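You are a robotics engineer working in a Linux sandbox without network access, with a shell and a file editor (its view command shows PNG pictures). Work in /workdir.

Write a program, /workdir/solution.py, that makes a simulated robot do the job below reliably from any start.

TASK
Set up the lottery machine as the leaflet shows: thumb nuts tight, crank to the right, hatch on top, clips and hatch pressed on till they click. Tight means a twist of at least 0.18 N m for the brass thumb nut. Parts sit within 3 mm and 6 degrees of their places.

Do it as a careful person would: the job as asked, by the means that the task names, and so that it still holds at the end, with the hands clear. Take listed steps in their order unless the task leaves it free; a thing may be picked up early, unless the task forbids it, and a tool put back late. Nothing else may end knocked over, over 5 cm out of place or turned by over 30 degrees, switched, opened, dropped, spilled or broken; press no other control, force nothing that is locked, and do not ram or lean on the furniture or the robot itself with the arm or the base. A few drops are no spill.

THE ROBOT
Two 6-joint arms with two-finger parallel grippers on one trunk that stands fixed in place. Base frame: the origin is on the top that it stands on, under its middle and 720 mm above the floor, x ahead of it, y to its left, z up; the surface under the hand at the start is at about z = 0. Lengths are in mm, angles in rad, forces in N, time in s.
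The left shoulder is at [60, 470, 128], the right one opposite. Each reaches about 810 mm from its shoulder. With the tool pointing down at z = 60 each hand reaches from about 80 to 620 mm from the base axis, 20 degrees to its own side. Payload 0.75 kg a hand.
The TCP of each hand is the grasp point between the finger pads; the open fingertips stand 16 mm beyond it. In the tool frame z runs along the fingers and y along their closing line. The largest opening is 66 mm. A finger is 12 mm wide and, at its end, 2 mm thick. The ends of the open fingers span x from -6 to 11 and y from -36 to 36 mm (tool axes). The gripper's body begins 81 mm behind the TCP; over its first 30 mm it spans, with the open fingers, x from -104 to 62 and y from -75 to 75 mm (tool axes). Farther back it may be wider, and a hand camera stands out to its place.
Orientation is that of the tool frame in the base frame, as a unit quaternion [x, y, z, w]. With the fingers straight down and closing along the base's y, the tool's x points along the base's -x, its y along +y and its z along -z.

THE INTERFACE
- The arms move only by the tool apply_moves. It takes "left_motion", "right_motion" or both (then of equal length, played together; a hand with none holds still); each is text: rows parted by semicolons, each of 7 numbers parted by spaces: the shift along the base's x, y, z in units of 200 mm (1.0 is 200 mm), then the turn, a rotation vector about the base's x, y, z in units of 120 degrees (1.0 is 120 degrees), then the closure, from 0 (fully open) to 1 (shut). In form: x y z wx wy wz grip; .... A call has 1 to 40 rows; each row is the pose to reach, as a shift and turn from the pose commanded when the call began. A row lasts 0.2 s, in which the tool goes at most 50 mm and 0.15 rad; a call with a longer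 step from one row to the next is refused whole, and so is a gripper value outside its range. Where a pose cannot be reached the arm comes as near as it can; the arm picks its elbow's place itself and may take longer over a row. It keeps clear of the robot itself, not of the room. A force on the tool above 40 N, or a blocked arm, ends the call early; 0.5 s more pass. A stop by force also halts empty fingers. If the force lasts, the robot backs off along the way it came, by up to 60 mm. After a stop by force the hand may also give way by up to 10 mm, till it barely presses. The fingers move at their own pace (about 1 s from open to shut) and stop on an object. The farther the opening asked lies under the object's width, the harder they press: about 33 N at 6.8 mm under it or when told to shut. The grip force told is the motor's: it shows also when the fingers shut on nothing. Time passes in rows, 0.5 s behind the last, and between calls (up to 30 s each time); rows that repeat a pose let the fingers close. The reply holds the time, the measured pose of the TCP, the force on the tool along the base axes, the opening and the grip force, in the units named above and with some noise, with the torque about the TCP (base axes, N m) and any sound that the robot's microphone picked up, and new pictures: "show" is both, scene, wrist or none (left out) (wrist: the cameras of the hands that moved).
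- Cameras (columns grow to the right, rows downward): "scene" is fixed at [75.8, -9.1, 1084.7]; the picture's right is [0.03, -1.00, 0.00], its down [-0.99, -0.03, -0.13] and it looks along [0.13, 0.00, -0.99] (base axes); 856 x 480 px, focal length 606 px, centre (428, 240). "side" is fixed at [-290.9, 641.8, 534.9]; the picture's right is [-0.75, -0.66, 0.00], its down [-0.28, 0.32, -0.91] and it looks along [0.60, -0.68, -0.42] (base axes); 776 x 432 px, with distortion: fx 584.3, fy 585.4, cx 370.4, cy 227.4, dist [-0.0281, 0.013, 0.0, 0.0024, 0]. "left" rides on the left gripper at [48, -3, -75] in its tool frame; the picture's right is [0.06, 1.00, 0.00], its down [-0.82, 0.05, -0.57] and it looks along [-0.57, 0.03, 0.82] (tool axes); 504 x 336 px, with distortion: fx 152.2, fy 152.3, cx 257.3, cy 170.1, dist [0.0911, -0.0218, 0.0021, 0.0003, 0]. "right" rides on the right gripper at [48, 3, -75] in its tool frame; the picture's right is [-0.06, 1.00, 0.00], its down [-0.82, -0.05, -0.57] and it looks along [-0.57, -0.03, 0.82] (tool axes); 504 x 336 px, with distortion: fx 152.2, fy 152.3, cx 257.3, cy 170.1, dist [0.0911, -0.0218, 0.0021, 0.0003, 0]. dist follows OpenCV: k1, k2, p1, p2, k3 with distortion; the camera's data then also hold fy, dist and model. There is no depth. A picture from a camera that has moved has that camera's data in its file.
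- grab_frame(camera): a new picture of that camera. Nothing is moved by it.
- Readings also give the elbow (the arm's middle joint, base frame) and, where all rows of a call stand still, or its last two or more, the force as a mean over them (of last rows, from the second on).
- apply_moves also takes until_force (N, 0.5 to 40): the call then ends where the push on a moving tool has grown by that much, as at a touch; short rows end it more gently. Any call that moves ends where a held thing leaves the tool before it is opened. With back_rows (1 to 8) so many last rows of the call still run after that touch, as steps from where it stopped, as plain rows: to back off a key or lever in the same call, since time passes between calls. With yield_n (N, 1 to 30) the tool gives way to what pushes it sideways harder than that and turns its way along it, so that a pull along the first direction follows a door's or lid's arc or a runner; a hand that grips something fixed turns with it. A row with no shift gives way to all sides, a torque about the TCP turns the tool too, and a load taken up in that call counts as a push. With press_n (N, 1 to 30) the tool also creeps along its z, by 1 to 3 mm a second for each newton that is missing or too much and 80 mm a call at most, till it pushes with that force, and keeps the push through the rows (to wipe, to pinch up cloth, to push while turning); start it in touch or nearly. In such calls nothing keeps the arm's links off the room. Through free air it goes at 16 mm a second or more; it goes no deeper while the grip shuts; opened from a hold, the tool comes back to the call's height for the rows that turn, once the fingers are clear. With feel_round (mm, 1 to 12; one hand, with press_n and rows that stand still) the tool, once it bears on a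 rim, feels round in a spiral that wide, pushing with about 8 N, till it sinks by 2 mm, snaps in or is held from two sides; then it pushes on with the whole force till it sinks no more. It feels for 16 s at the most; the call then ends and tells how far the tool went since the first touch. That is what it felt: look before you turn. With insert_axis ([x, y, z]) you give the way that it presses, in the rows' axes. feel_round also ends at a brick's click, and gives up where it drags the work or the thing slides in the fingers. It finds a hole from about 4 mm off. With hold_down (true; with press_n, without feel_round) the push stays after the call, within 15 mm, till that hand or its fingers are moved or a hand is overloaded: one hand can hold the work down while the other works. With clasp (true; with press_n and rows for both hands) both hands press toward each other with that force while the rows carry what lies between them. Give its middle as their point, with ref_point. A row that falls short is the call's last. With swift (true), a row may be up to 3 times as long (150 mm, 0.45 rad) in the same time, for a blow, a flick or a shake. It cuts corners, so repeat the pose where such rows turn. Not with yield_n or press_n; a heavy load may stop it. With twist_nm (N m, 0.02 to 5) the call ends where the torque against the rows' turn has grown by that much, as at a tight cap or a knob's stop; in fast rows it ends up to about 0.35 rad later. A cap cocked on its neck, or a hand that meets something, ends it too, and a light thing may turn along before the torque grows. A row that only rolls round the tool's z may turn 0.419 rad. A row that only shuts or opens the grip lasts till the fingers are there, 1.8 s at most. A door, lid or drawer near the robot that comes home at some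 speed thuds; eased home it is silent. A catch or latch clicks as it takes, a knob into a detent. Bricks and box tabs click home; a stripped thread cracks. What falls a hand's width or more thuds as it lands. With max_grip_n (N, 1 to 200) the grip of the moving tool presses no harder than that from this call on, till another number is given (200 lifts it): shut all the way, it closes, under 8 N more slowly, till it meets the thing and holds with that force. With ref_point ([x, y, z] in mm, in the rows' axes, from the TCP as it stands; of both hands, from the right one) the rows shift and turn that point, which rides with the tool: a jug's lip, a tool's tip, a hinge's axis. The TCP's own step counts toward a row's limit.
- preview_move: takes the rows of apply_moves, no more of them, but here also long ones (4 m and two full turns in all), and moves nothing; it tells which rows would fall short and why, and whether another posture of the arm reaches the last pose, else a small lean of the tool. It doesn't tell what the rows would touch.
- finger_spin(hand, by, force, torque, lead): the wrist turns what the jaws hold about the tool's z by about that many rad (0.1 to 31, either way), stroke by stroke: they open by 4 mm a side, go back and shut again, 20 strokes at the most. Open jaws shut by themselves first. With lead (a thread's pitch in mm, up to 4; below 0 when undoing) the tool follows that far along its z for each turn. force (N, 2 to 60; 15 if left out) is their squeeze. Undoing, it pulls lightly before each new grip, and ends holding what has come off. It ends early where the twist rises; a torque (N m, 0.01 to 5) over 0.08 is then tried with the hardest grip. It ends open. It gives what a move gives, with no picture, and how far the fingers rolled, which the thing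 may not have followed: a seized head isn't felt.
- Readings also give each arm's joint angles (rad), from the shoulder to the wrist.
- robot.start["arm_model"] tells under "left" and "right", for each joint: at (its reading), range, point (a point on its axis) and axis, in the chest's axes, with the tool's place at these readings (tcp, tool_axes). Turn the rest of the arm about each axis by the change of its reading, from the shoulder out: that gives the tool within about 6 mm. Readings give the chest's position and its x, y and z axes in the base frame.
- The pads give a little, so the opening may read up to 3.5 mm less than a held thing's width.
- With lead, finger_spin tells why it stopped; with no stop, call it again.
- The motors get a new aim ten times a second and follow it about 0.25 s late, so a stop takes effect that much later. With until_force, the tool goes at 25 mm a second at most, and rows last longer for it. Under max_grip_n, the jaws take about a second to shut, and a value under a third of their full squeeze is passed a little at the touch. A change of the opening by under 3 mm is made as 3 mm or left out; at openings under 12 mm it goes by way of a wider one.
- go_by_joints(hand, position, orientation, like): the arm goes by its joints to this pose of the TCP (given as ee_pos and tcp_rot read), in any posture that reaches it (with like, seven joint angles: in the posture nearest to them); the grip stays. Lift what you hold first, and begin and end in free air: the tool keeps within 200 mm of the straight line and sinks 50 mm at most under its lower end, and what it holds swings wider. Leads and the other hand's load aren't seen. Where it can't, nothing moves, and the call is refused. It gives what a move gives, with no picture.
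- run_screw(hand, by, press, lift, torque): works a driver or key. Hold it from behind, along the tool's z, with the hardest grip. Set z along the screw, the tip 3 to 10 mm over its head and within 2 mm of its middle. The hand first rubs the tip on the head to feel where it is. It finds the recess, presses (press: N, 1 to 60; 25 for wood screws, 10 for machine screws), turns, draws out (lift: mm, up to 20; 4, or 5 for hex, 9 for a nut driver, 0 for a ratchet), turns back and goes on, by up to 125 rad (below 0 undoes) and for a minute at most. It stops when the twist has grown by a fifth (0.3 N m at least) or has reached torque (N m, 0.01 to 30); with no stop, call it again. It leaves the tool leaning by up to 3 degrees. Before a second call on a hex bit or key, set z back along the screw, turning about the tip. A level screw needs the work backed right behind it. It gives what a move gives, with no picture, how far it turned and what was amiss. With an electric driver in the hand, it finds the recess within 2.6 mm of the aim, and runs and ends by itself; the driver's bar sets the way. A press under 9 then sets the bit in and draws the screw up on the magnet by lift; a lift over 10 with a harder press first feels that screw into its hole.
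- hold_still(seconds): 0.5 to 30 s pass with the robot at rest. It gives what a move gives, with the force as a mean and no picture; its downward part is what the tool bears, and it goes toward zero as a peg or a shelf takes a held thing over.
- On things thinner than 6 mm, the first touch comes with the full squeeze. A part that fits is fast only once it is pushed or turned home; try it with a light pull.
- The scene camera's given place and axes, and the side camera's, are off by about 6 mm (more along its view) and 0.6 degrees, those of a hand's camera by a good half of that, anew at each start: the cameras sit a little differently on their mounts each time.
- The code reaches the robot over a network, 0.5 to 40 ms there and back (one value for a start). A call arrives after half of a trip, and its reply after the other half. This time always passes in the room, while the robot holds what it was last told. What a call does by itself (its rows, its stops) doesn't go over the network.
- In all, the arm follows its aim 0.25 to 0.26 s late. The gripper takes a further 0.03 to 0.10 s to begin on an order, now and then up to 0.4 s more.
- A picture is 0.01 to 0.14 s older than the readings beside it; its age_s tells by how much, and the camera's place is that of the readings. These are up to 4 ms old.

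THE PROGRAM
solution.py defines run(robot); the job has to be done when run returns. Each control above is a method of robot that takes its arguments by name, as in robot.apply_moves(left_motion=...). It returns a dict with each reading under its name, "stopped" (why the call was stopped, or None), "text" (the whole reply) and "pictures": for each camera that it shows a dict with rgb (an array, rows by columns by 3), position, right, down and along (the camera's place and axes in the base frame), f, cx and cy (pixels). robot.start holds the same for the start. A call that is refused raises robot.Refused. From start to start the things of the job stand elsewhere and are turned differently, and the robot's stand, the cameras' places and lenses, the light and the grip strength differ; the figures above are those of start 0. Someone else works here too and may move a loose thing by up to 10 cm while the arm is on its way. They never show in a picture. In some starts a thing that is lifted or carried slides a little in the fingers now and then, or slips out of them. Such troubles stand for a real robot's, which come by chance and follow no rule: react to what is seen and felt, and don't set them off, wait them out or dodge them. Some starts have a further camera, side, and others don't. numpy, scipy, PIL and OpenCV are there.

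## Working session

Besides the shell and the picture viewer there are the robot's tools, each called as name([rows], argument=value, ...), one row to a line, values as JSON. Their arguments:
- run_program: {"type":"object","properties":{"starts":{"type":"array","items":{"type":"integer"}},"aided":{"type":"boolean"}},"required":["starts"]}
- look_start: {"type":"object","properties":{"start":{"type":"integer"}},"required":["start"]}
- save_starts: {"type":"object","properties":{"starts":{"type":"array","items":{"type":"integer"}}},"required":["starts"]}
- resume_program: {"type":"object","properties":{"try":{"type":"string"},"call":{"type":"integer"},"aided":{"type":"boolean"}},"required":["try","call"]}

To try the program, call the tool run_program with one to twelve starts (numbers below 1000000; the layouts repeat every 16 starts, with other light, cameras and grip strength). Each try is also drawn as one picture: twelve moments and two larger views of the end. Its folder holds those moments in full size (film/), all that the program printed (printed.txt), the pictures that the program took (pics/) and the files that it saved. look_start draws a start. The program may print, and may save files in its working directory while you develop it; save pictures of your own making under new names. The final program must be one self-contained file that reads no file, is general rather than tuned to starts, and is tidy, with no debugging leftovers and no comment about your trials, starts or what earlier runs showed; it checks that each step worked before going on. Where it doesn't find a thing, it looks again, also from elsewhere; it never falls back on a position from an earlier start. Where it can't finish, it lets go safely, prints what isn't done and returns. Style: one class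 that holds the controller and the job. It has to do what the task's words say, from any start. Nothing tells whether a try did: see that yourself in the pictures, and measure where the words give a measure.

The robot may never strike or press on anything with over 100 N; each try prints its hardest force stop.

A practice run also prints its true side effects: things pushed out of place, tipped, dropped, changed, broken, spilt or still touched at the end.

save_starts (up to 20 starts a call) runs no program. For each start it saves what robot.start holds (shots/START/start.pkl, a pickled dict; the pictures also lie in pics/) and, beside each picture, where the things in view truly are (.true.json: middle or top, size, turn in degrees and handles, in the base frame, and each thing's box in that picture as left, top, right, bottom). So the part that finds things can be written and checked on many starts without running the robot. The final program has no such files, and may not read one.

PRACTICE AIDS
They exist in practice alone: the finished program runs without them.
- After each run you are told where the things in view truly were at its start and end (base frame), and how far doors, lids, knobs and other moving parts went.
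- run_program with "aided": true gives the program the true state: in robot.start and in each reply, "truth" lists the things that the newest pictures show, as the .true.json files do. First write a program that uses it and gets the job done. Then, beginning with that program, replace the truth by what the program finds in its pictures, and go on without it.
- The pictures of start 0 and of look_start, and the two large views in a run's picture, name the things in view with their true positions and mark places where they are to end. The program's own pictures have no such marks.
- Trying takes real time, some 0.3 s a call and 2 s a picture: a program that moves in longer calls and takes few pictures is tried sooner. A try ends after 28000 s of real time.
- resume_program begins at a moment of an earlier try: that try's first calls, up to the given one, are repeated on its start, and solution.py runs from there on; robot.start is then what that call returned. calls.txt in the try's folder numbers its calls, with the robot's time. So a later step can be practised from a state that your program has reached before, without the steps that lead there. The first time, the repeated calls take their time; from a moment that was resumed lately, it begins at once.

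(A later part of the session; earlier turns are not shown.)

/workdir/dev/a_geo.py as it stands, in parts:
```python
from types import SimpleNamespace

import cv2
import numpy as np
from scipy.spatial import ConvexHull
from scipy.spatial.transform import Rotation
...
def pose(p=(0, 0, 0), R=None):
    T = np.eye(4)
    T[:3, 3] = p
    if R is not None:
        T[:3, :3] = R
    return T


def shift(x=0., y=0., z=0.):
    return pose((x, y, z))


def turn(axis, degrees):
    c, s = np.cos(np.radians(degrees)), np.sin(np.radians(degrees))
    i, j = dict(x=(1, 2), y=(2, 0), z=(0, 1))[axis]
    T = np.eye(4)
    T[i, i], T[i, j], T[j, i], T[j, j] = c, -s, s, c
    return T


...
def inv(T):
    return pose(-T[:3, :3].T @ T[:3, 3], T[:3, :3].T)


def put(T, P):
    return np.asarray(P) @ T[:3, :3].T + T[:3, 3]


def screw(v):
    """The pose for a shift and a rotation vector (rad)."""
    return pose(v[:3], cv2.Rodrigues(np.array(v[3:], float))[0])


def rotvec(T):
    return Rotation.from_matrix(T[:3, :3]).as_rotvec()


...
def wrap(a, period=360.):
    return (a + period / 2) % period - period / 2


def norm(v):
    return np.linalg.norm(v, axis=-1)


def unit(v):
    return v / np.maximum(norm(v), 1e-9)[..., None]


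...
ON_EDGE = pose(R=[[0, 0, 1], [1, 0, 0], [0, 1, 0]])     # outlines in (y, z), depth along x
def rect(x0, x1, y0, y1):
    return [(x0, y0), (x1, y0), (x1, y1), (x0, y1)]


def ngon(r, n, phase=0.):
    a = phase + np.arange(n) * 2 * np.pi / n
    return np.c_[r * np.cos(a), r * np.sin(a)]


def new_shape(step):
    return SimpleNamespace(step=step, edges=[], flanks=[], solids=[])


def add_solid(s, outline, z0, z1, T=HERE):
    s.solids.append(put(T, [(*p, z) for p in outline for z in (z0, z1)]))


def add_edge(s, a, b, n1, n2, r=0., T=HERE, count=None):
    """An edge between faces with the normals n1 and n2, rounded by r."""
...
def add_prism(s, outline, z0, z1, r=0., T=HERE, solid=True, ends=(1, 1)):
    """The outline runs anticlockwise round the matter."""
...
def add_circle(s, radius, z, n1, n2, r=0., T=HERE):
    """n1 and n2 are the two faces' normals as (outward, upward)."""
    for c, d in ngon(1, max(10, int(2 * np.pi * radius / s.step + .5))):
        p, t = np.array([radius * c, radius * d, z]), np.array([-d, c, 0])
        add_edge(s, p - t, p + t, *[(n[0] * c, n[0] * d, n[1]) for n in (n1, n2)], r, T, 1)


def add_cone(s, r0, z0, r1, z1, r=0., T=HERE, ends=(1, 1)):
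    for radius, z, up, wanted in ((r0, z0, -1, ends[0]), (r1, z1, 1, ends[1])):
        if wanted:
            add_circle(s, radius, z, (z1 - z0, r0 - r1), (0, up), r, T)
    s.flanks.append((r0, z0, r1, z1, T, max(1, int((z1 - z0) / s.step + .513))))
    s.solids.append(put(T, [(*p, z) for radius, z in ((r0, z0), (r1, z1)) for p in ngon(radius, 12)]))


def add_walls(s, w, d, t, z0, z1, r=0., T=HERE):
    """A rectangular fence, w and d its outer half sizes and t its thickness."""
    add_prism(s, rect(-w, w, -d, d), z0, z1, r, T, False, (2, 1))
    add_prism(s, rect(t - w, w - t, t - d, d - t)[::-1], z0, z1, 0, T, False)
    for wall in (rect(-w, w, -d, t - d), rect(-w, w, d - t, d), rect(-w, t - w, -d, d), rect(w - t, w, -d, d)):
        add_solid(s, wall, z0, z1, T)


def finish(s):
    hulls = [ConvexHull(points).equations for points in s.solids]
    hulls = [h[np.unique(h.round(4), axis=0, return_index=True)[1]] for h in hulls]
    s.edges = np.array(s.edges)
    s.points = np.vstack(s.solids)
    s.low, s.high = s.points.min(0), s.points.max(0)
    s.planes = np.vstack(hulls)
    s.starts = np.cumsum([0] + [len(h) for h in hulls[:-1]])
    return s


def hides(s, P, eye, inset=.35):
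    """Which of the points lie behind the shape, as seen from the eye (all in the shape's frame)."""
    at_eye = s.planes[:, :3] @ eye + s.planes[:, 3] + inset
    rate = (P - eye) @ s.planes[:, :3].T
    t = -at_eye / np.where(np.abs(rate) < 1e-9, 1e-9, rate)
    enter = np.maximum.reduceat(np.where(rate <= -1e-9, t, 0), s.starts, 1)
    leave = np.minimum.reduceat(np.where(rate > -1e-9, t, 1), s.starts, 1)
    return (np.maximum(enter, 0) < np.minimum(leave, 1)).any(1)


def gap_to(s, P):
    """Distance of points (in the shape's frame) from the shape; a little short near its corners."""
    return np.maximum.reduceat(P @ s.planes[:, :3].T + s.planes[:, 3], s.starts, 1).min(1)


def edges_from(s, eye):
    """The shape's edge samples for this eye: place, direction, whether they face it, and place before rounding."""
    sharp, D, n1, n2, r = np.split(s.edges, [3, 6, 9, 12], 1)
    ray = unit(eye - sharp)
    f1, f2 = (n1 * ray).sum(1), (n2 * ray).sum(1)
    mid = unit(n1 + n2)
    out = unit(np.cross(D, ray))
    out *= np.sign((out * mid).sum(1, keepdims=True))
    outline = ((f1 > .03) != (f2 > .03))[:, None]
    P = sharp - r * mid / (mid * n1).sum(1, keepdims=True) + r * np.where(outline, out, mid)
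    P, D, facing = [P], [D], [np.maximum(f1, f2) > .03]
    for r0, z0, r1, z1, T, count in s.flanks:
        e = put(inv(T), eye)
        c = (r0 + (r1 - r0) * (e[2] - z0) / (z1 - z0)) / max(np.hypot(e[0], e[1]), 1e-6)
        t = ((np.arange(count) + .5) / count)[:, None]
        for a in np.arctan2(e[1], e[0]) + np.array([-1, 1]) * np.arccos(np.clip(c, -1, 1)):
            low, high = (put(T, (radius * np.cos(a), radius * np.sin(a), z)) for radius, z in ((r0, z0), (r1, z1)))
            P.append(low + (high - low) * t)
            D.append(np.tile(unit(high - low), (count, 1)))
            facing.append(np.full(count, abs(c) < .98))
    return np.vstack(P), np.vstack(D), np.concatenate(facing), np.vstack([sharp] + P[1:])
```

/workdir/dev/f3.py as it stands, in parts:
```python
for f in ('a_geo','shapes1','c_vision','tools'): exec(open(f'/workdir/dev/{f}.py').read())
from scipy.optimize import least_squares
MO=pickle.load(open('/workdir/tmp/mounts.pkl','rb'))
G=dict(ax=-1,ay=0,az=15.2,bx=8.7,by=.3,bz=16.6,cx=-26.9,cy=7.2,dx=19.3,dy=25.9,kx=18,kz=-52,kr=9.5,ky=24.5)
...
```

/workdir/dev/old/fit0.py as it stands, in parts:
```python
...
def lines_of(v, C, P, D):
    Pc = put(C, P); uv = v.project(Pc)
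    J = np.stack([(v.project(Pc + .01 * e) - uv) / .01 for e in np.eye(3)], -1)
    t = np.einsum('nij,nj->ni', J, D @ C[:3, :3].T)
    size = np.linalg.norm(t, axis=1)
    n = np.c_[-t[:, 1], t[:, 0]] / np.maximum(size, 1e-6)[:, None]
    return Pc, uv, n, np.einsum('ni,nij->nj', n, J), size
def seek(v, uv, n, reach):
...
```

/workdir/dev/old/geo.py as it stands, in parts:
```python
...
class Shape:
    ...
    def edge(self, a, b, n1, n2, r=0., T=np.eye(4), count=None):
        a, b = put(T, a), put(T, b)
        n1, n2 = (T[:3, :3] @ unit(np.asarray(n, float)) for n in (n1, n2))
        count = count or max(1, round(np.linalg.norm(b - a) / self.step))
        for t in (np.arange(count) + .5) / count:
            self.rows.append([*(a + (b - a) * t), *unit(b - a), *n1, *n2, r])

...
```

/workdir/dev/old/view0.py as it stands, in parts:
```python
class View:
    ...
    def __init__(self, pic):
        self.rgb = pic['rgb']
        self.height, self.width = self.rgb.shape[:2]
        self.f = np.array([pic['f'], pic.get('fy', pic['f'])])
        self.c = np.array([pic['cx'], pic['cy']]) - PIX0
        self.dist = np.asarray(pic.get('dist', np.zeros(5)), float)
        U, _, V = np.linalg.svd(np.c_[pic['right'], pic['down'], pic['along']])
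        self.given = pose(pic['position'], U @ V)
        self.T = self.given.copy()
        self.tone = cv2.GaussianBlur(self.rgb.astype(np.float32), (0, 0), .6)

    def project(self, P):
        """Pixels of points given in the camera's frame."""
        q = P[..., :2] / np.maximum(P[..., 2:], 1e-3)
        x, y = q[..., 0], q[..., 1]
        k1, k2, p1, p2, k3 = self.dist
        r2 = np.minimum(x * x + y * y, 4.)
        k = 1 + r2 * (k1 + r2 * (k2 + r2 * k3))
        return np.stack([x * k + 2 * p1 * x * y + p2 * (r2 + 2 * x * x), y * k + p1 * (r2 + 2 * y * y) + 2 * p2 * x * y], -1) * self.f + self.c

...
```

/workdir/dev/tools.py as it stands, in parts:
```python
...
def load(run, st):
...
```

View /workdir/tmp/m.png

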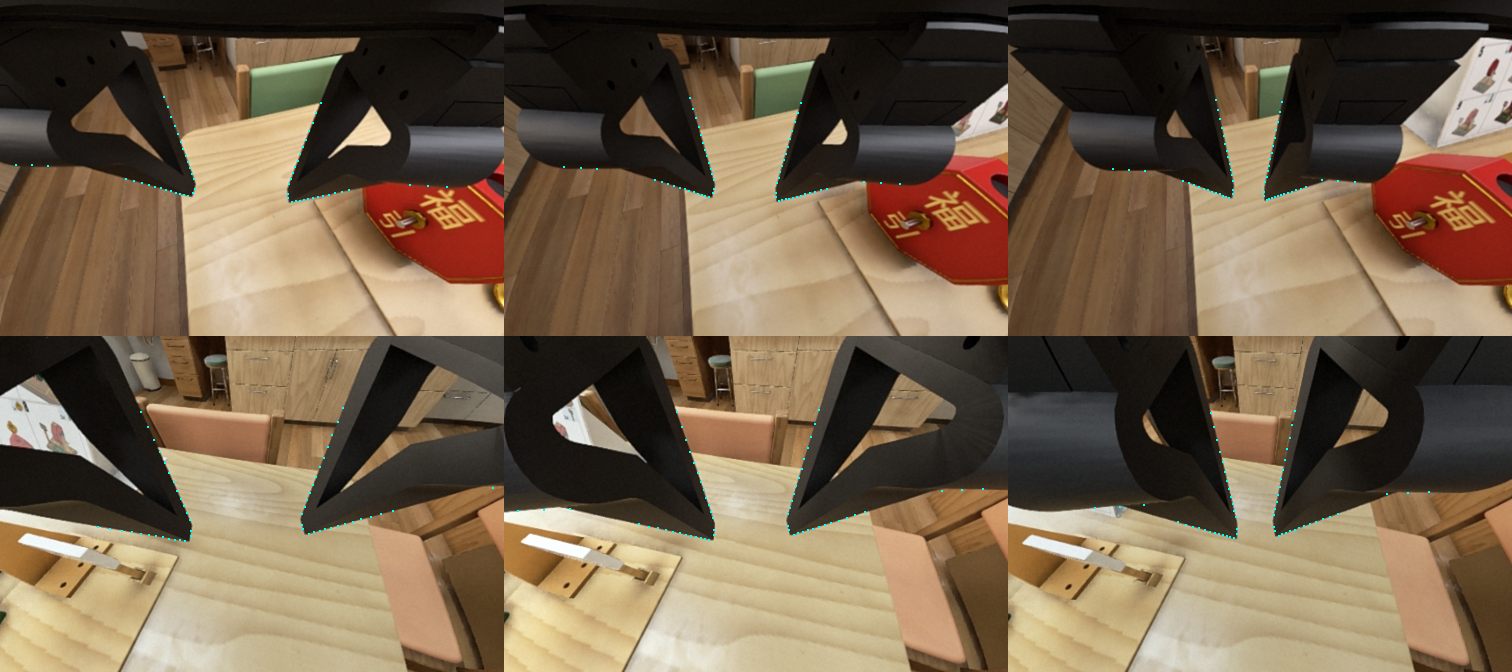

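```bash
cd /workdir; mkdir -p src; cp dev/a_geo.py src/a_geo.py; python3 - <<'E'
s=open('/workdir/src/a_geo.py').read()
old=s[s.index('def finish(s):'):s.index('def hides(')]
new='''def finish(s):
    hulls = [ConvexHull(points) for points in s.solids]
    planes = [h.equations[np.unique(h.equations.round(4), axis=0, return_index=True)[1]] for h in hulls]
    s.planes, s.starts = np.vstack(planes), np.cumsum([0] + [len(p) for p in planes[:-1]])
    s.edges, s.corners = np.array(s.edges), np.vstack(s.solids)
    s.low, s.high = s.corners.min(0), s.corners.max(0)
    s.middle, s.radius = (s.low + s.high) / 2, norm(s.high - s.low) / 2
    skin = [s.corners]
    for h in hulls:
        for i, k in zip(*np.nonzero(np.einsum('ij,ikj->ik', h.equations[:, :3], h.equations[h.neighbors, :3]) < .8)):
            a, b = h.points[np.delete(h.simplices[i], k)]
            skin.append(np.linspace(a, b, int(norm(b - a) / 8) + 2))
    skin = np.vstack(skin)
    s.skin = skin[np.unique((skin / 3).round(), axis=0, return_index=True)[1]]
    return s


'''
s=s.replace(old,new)
old=s[s.index('def hides('):s.index('def gap_to(')]
new='''def hides(s, P, eye):
    """Which of the points lie behind the shape, as seen from the eye (all in the shape's frame)."""
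    at_eye = s.planes[:, :3] @ eye + s.planes[:, 3] - s.halo
    rate = (P - eye) @ s.planes[:, :3].T
    t = -at_eye / np.where(np.abs(rate) < 1e-9, 1e-9, rate)
    enter = np.maximum.reduceat(np.where(rate <= -1e-9, t, 0), s.starts, 1)
    leave = np.minimum.reduceat(np.where(rate > -1e-9, t, 1), s.starts, 1)
    return (np.maximum(enter, 0) < np.minimum(leave, 1)).any(1)


'''
s=s.replace(old,new)
s=s.replace("def new_shape(step):\n    return SimpleNamespace(step=step, edges=[], flanks=[], solids=[])","def new_shape(step=3., halo=-.35):\n    \"\"\"Edges are sampled every step mm; the solids hide what passes within halo mm of them.\"\"\"\n    return SimpleNamespace(step=step, halo=halo, edges=[], flanks=[], solids=[])")
s=s.replace('def edges_from(','''def gap_between(a, A, b, B, limit):
    """The room between the shape a at the pose A and b at B, or the limit where that is less."""
    T = inv(B) @ A
    if norm(put(T, a.middle) - b.middle) < a.radius + b.radius + limit:
        for s, P in ((b, put(T, a.skin)), (a, put(inv(T), b.skin))):
            reach = max(limit, 0)
            P = P[((P > s.low - reach) & (P < s.high + reach)).all(1)]
            if len(P):
                limit = min(limit, gap_to(s, P).min())
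    return limit


def edges_from(''')
s=s.replace("from types import SimpleNamespace\n","from functools import lru_cache\nfrom types import SimpleNamespace\n").replace("from scipy.spatial import ConvexHull","from scipy.optimize import least_squares\nfrom scipy.spatial import ConvexHull")
s=s.replace("    return Rotation.from_matrix(T[:3, :3]).as_rotvec()","    return Rotation.from_matrix(T[:3, :3]).as_rotvec()")
open('/workdir/src/a_geo.py','w').write(s.rstrip()+'\n')
E
cat > src/b_shapes.py <<'E'


# ---------------------------------------------------------------- the kit's parts (z up from the foot, mm)
TOP = 22.                                                   # the plinth's upper face


def box_shape(w, d, h, r=0.):
    s = new_shape(8)
    add_prism(s, rect(-w, w, -d, d), 0, h, r)
    return finish(s)


def plinth_shape():
    s = new_shape(5)
    add_prism(s, rect(-120, 120, -95, 95), 1.4, TOP, 2)
    s.step = 2.5
    for x in (-86, 86):
        add_cone(s, 2.6, TOP, 2.6, TOP + 20, T=shift(x, 40), ends=(0, 1))
        for y in (12, 68):
            add_cone(s, 3.2, TOP, 1.9, TOP + 7, T=shift(x, y), ends=(0, 1))
    add_walls(s, 11.4, 8.4, 2.8, TOP, TOP + 24, T=shift(-90, -54))
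    s.step = 4
    add_walls(s, 47.7, 30.8, 3.5, TOP, TOP + 6.7, T=shift(0, -58))
    for radius, out in ((24.7, -1), (28.1, 1)):
        add_circle(s, radius, TOP + 7, (out, 0), (0, 1), T=shift(86, -54))
    return finish(s)


def upright_shape():
    s = new_shape(3)
    half = [(38, 0), (38, 7.8), (17.7, 100), (17.7, 125), (6.2, 125), (6.2, 107)]
    add_prism(s, half + [(-y, z) for y, z in half[::-1]], -35, -21.2, T=ON_EDGE, solid=False)
    s.edges = [e for e in s.edges if e[0] < -21.3 or e[2] > 7.8]
    for piece in (half[:3] + [(-y, z) for y, z in half[:3]], rect(-17.7, 17.7, 95, 107),
                  rect(6.2, 17.7, 100, 125), rect(-17.7, -6.2, 100, 125)):
        add_solid(s, piece, -35, -21.2, ON_EDGE)
    n = len(s.edges)
    add_prism(s, rect(-21.2, 35, -40, 40), 0, 7.8)
    s.edges[n:] = [e for e in s.edges[n:] if e[0] > -21.1]
    add_edge(s, (-21.2, -40, 7.8), (-21.2, 40, 7.8), (0, 0, 1), (1, 0, 0))
    for y in (-28, 0, 28):
        add_circle(s, 3.3, 7.8, (0, 1), (0, 1), T=shift(18, y))
    return finish(s)


def drum_shape():
    s = new_shape(4)
    axis = shift(z=70) @ ON_EDGE
    add_prism(s, ngon(70 / np.cos(np.pi / 8), 8, np.pi / 8), -26, 26, .8, axis)
    s.step = 2.5
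    add_circle(s, 16, 140, (0, 1), (0, 1))
    add_cone(s, 4.9, -52, 4.9, 64, T=axis)
    add_cone(s, 11, -31, 11, 31, T=axis)
    add_prism(s, rect(-6, 6, -47.5, 6), 60.8, 64, T=axis)
    add_cone(s, 6.9, 64, 6.9, 93.5, 1, shift(z=-41.6) @ axis)
    return finish(s)


def dish_shape():
    s = new_shape(3)
    add_prism(s, rect(-43, 43, -26, 26), 0, 22, 3, solid=False)
    add_prism(s, rect(-39.4, 39.4, -22.4, 22.4)[::-1], 4, 22, solid=False)
    add_solid(s, rect(-43, 43, -26, 26), 0, 4)
    for side in (-1, 1):
        add_solid(s, rect(-43, 43, side * 22.4, side * 26), 0, 22)
        add_solid(s, rect(side * 39.4, side * 43, -26, 26), 0, 22)
    return finish(s)


def sign_shape():
    s = new_shape(3)
    add_prism(s, rect(-30, 30, -4, 4), 100.3, 140, .4)
    add_prism(s, rect(-6.8, 6.8, -3.9, 3.9), 0, 100.3, ends=(1, 0))
    return finish(s)


def nut_shape():
    s = new_shape(2)
    add_cone(s, 13.2, 6.2, 13.2, 17)
    add_cone(s, 7, 0, 7, 6.2, ends=(1, 0))
    add_circle(s, 2.9, 17, (0, 1), (0, 1))
    return finish(s)


def clip_shape():
    s = new_shape(2)
    add_prism(s, rect(-9, 9, -22.5, 22.5), 6.3, 19.1, 2.3)
    for y in (-22.4, 18.8):
        add_prism(s, rect(-8.8, 8.8, y, y + 3.6), 0, 6.3, .3)
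    add_prism(s, rect(-6.8, 6.8, -4.8, 4.8), .8, 6.3, ends=(1, 0))
    return finish(s)


def hatch_shape():
    s = new_shape(2.5)
    add_cone(s, 14, 0, 14, 7.3, ends=(1, 0))
    add_cone(s, 21, 7.3, 21, 11.2, 1)
    add_cone(s, 6.8, 12, 6.8, 20.6, ends=(1, 0))
    add_cone(s, 8.8, 20.6, 8.8, 28, 2)
    return finish(s)


def bell_shape():
    s = new_shape(3)
    profile = [(24, 0), (24, 1.6), (17.3, 15), (12.6, 34), (6.9, 39.5), (7.15, 79), (8.8, 87.2), (5, 94)]
    for a, b in zip(profile, profile[1:]):
        add_cone(s, *a, *b, ends=(a[1] == 0, b[1] == 94))
    return finish(s)


def leaflet_shape():
    s = new_shape(10)
    add_prism(s, [(-96, 0), (96, 0), (0, 265)], -210, 210, T=ON_EDGE)
    return finish(s)


# ---------------------------------------------------------------- the robot's own shapes
OPEN = 66.                                                  # the widest opening
PAD = np.array([3., 0., 10.])                               # where the fingers bear, in the tool's frame
DOWN = turn('y', 180)
FINGER_EDGES = (((-1.8, .2, 13.1), (-21.7, 5.7, -41)), ((9.1, 1.1, 15), (16.1, 18.2, -21.6)),
                ((1, .1, 15.5), (6.8, .3, 16.3)))


@lru_cache(None)
def hand_shape(width, with_camera=True):
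    s = new_shape(4, halo=1.2)
    for side in (-1, 1):
        T = np.diag([1., side, 1, 1]) @ shift(y=width / 2)
        tip = [(-1.2, 0, 15.4), (-1.2, 1.5, 15.4), (8.8, 0, 16.6), (8.8, 1.5, 16.6)]
        s.solids.append(put(T, tip + [(-27, 7, -55), (-27, 26, -55), (19.5, 5, -39), (19.5, 26, -39)]))
        add_solid(s, ngon(10.8, 8), 6.5, 26, T @ shift(16.5, 0, -50) @ turn('x', -90))
        add_solid(s, rect(-26, 22, 7, 26), -81, -52, T)
    add_solid(s, rect(-23, 23, -75, 75), -102, -81)
    if with_camera:
        add_solid(s, rect(42, 62, -14, 14), -95, -65)
        add_solid(s, rect(-104, -58, -26, 26), -152, -104)
        add_solid(s, rect(-60, 50, -32, 32), -150, -102)
        add_solid(s, rect(-30, 30, -32, 32), -225, -150)
    return finish(s)


@lru_cache(None)
def finger_outline(width):
    s = new_shape(4)
    for side in (-1, 1):
        for a, b in FINGER_EDGES:
            add_edge(s, a, b, (1, 0, -1), (1, 0, -1.01), T=np.diag([1., side, 1, 1]) @ shift(y=width / 2))
    add_solid(s, rect(-23, 23, -75, 75), -102, -81)
    return finish(s)


def column_shape(*stages):
    s = new_shape()
    for radius, z0, z1 in stages:
        add_solid(s, ngon(radius, 8), z0, z1)
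    return finish(s)


LIMB = column_shape((36, -10, 300))
E
cat > src/c_vision.py <<'E'


# ---------------------------------------------------------------- pictures
def new_view(picture):
    """One picture with its camera; T is the camera's pose."""
    U, _, V = np.linalg.svd(np.c_[picture['right'], picture['down'], picture['along']])
    rgb = np.ascontiguousarray(picture['rgb'])
    return SimpleNamespace(
        rgb=rgb, tone=cv2.GaussianBlur(rgb.astype(np.float32), (0, 0), .6), size=np.array(rgb.shape[1::-1]),
        f=np.array([picture['f'], picture.get('fy', picture['f'])]), c=np.array([picture['cx'], picture['cy']]) - .45,
        dist=np.asarray(picture.get('dist', np.zeros(5)), float), T=pose(picture['position'], U @ V), distances=None)


def project(v, P):
    """Pixels of points given in the camera's frame."""
    q = P[..., :2] / np.maximum(P[..., 2:], 1e-3)
    x, y = q[..., 0], q[..., 1]
    k1, k2, p1, p2, k3 = v.dist
    r2 = np.minimum(x * x + y * y, 4.)
    k = 1 + r2 * (k1 + r2 * (k2 + r2 * k3))
    return np.stack([x * k + 2 * p1 * x * y + p2 * (r2 + 2 * x * x),
                     y * k + p1 * (r2 + 2 * y * y) + 2 * p2 * x * y], -1) * v.f + v.c


def in_sight(v, P, margin=3):
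    uv = project(v, P)
    return (P[:, 2] > 5) & (uv > margin).all(1) & (uv < v.size - 1 - margin).all(1)


def sample(image, uv):
    flat_uv = uv.reshape(-1, 2).astype(np.float32)
    grid = np.vstack([flat_uv, np.zeros((-len(flat_uv) % 512 or 512, 2), np.float32)]).reshape(-1, 512, 2)
    got = cv2.remap(image, grid, None, cv2.INTER_LINEAR, borderMode=cv2.BORDER_REPLICATE)
    return got.reshape(grid.size // 2, -1)[:len(flat_uv)].reshape(*uv.shape[:-1], got.size * 2 // grid.size)


def visible_edges(v, shape, T, others):
    """The edge samples of a shape at T that this view shows past the others (shape, pose), and their lines."""
    C = inv(v.T) @ T
    P, D, keep, sharp = edges_from(shape, inv(C)[:3, 3])
    keep &= in_sight(v, put(C, P))
    for s, B in [(shape, T)] + others:
        if keep.any():
            keep[keep] = ~hides(s, put(inv(B) @ T, sharp[keep]), put(inv(B), v.T[:3, 3]))
    seen = put(C, P[keep])
    uv = project(v, seen)
    J = np.stack([(project(v, seen + .01 * e) - uv) / .01 for e in np.eye(3)], -1)
    along = np.einsum('nij,nj->ni', J, D[keep] @ C[:3, :3].T)
    normal = unit(np.c_[-along[:, 1], along[:, 0]])
    return SimpleNamespace(seen=seen, uv=uv, normal=normal, slope=np.einsum('ni,nij->nj', normal, J),
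                           weight=np.minimum(1, norm(along) * 1.2))


def seek(v, uv, normal, reach):
    """How far along each normal the nearest clear edge of the picture lies, and how clear it is."""
    steps = np.arange(-reach - 1.5, reach + 1.51, .5)
    line = uv[:, None] + steps[None, :, None] * normal[:, None]
    along = np.c_[normal[:, 1], -normal[:, 0]][:, None]
    profile = sum(sample(v.tone, line + k * along) for k in (-1, 0, 1)) / 3
    g = norm(profile[:, 2:] - profile[:, :-2])
    mid, steps = g[:, 1:-1], steps[2:-2]
    clear = mid ** 2 / (mid ** 2 + 12. ** 2) * ((mid >= g[:, :-2]) & (mid > g[:, 2:]))
    i, n = (clear * np.exp(-.5 * (steps / (reach * .6)) ** 2)).argmax(1), np.arange(len(uv))
    a, b, c = g[n, i], g[n, i + 1], g[n, i + 2]
    return steps[i] + .5 * np.clip(.5 * (a - c) / np.minimum(a - 2 * b + c, -1e-6), -1, 1), clear[n, i]


def edge_distances(v):
    """For faint and for strong edges, and for eight directions: each pixel's distance from the nearest edge."""
    if v.distances is None:
        gx, gy = (cv2.Sobel(v.tone, cv2.CV_32F, *d, scale=1 / 8) for d in ((1, 0), (0, 1)))
        xx, yy, xy = (gx * gx).sum(2), (gy * gy).sum(2), (gx * gy).sum(2)
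        angle = .5 * np.arctan2(2 * xy, xx - yy)
        size = np.sqrt(.5 * (xx + yy + np.hypot(xx - yy, 2 * xy)))
        grid = np.dstack(np.meshgrid(*[np.arange(n, dtype=np.float32) for n in v.size]))
        step = np.dstack([np.cos(angle), np.sin(angle)])
        crest = np.all([size >= cv2.remap(size, grid + k * step, None, cv2.INTER_LINEAR) for k in (-1, 1)], 0)
        v.distances = np.array([[cv2.distanceTransform(
            np.uint8(~(crest & (size > least) & (np.abs(wrap(angle - k * np.pi / 8, np.pi)) < .33))), cv2.DIST_L2, 3)
            for k in range(8)] for least in (7, 18)]).clip(0, 50)
    return v.distances


def search(v, lines, pivot, sigma, rng, count=1500, rounds=6):
    """Random search for the change about the pivot that lays the edge samples on the picture's edges."""
    C = inv(v.T) @ pivot
    some = rng.permutation(len(lines.seen))[:200]
    P, normal, weight = put(inv(C), lines.seen[some]), lines.normal[some], lines.weight[some]
    bins = np.round(np.arctan2(normal[:, 1], normal[:, 0]) * 8 / np.pi).astype(int) % 8
    x = rng.normal(size=(count, 6))
    x[0] = 0
    for k in range(rounds):
        change = x * sigma
        moved = P @ Rotation.from_rotvec(change[:, 3:]).as_matrix().transpose(0, 2, 1) + change[:, None, :3]
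        at = np.clip(project(v, put(C, moved)).round(), 0, v.size - 1).astype(int)
        width = 4 * .3 ** (k / (rounds - 1))
        near = (1 / (1 + (edge_distances(v)[:, bins, at[..., 1], at[..., 0]] / width) ** 2)).mean(0)
        best = x[np.argsort(.004 * (x ** 2).sum(1) - near @ weight / weight.sum())[:max(6, 40 >> k)]]
        x = best[rng.integers(len(best), size=count // 2)] + rng.normal(size=(count // 2, 6)) * .4 * .65 ** k
        x[:len(best)] = best
    return best[0] * sigma


def slopes(v, lines, pivot):
    """How each edge sample moves across its line as the body shifts along and turns about the pivot's axes."""
    C = inv(v.T) @ pivot
    g = lines.slope @ C[:3, :3]
    return np.c_[g, np.cross(put(inv(C), lines.seen), g)]


def fit(v, shape, T, others, pivot, sigma, rng=None, reaches=(3, 2, 1.5, 1.5)):
    """Fits a shape, expected at T give or take sigma about the pivot, to the picture's edges.

    With rng, a coarse search goes first. The score is the share of the edges that were met."""
    x, relative = np.zeros(6), inv(pivot) @ T
    if rng is not None:
        lines = visible_edges(v, shape, T, others)
        if len(lines.seen) > 8:
            x = search(v, lines, pivot, sigma, rng)
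    for reach in reaches:
        lines = visible_edges(v, shape, pivot @ screw(x) @ relative, others)
        J, (r, clear) = slopes(v, lines, pivot @ pose(x[:3])), seek(v, lines.uv, lines.normal, reach)
        step = np.zeros(6)
        for scale in np.array([.9, .6, .45, .4, .4]) * reach:
            W = clear * lines.weight / (1 + ((r - J @ step) / scale) ** 2) ** 2 / max(1, reach / 2) ** 2
            H = J.T @ (J * W[:, None])
            step = np.linalg.solve(H + np.diag(sigma ** -2.), J.T @ (W * r) - x / sigma ** 2)
        x = x + step
    met = (clear * lines.weight * np.exp(-.5 * ((r - J @ step) / .6) ** 2)).sum()
    count = lines.weight.sum()
    return SimpleNamespace(T=pivot @ screw(x) @ relative, change=x, H=H, count=count, score=met / (count + 5))
E
cat > src/d_arm.py <<'E'


# ---------------------------------------------------------------- an arm's chain
UPPER, FORE, HAND = 305.85, 300., 199.75
LINKS = (('z', 0), ('y', UPPER), ('y', 0), ('z', FORE), ('y', 0), ('z', HAND))
LOWEST, HIGHEST = np.array([[-2.6, -1.4, .35, -2.2, .4, -2.93], [2.6, 1.2, 2.8, 2.2, 2.12, 2.93]])
SLACK = np.array([6, 11, 6, 2, 1.5, 5.5]) * 1e-3            # how far friction holds each joint off its command
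LEVER = np.array([500, 500, 400, 200, 200, 110.])           # about how far a radian of each joint moves the hand
CAMERAS = dict(left=pose((48, -2.86, -74.6), [[.06, -.8166, -.5742], [.9982, .0485, .035], [-.0006, -.5753, .818]]),
               right=pose((48, 2.86, -74.6), [[-.0587, -.8165, -.5744], [.9983, -.0478, -.0341], [.0004, -.5754, .8179]]))


def chain(shoulder, q):
    """The frames of the six joints and, last, of the tool."""
    T, frames = pose(shoulder), []
    for (axis, length), angle in zip(LINKS, np.degrees(q)):
        frames.append(T @ turn(axis, angle))
        T = frames[-1] @ shift(z=length)
    return frames + [T]


def solve(shoulder, T):
    """The joint angles for a pose of the tool, or None where it is too far off."""
    x, y, z = T[:3, 3] - HAND * T[:3, 2] - shoulder
    bend = (x * x + y * y + z * z - UPPER ** 2 - FORE ** 2) / (2 * UPPER * FORE)
    if abs(bend) > 1:
        return None
    waist, elbow = np.arctan2(y, x), np.arccos(bend)
    lean = np.arctan2(np.hypot(x, y), z) - np.arctan2(FORE * np.sin(elbow), UPPER + FORE * bend)
    M = (turn('y', -np.degrees(lean + elbow)) @ turn('z', -np.degrees(waist)) @ T)[:3, :3]
    return np.array([waist, lean, elbow, np.arctan2(M[1, 2], M[0, 2]), np.arccos(np.clip(M[2, 2], -1, 1)),
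                     np.arctan2(M[2, 1], -M[2, 0])])


def jacobian(shoulder, q, point):
    """Shift of a point of the hand (rows 0 to 2) and its turn (3 to 5) for a radian of each joint."""
    frames = chain(shoulder, q)
    axes = np.array([T[:3, 'xyz'.index(axis)] for T, (axis, _) in zip(frames, LINKS)])
    return np.c_[np.cross(axes, point - np.array([T[:3, 3] for T in frames[:6]])), axes].T


def between(A, B, t):
    """The pose a share t of the straight way from A to B."""
    return pose(A[:3, 3] + t * (B - A)[:3, 3], (screw(np.r_[0, 0, 0, t * rotvec(B @ inv(A))]) @ A)[:3, :3])
E
python3 - <<'E'
import pickle
s=pickle.load(open('/workdir/shots/0/start.pkl','rb'))
print([k for k in s]); 
for h in ('left','right'):
    m=s['arm_model'][h]; print(type(m)); 
    print([ (j['at'],j['range']) for j in (m['joints'] if isinstance(m,dict) else m)])
print(s['pictures'].keys(), s['pictures']['left'].keys())
E
```

```text
['stopped', 'text', 'time_s', 'left_ee_pos', 'left_tcp_rot', 'left_contact_force', 'left_moment', 'left_grip_width', 'left_finger_force', 'left_joint angles', 'left_elbow', 'right_ee_pos', 'right_tcp_rot', 'right_contact_force', 'right_moment', 'right_grip_width', 'right_finger_force', 'right_joint angles', 'right_elbow', 'chest position', 'chest axes', 'pictures', 'arm_model']
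<class 'dict'>Traceback (most recent call last):
  File "<stdin>", line 6, in <module>
KeyError: 'joints'
```

```bash
cd /workdir; python3 - <<'E'
import pickle
s=pickle.load(open('/workdir/shots/0/start.pkl','rb'))
print(s['arm_model']['left']); print(s['pictures']['left'].keys())
E
head -12 runs/008_start0/calls.txt | cut -c1-220
```

```text
{'at': [0.68958, 0.05899, 0.0, 1.46276, 0.0, 1.64201, 0.68609], 'range': [[-3.05433, 3.05433], [-1.81514, 1.22173], [0.0, 0.0], [0.03491, 3.10669], [-3.05433, 3.05433], [-1.8326, 2.19911], [-3.05433, 3.05433]], 'point': [[60.0, 470.0, -48.0], [60.0, 470.0, 0.0], [60.0, 470.0, 0.0], [119.5, 420.9, 296.0], [273.6, 293.8, 305.8], [350.7, 230.3, 310.7], [348.9, 231.8, 206.0]], 'axis': [[0.0, 0.0, -1.0], [0.6363, 0.7715, 0.0], [0.0, 0.0, 0.0], [0.6363, 0.7715, 0.0], [-0.7705, 0.6355, -0.049], [0.6363, 0.7715, 0.0], [0.0171, -0.0141, 0.9998]], 'slides': [False, False, False, False, False, False, False], 'tcp': [347.3, 233.1, 111.0], 'tool_axes': [[-0.9999, 0.0027, 0.0163], [0.003, 0.9999, 0.0141], [-0.0163, 0.0141, -0.9998]]}
dict_keys(['position', 'right', 'down', 'along', 'f', 'cx', 'cy', 'fy', 'dist', 'model', 'age_s', 'rgb'])
1 2.0 s apply_moves
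2 4.5 s apply_moves
3 4.5 s grab_frame
4 6.1 s apply_moves
5 8.2 s apply_moves
6 8.2 s grab_frame
7 10.4 s apply_moves
8 10.4 s grab_frame
9 12.5 s apply_moves
10 12.5 s grab_frame
11 14.3 s apply_moves
12 14.3 s grab_frame
```

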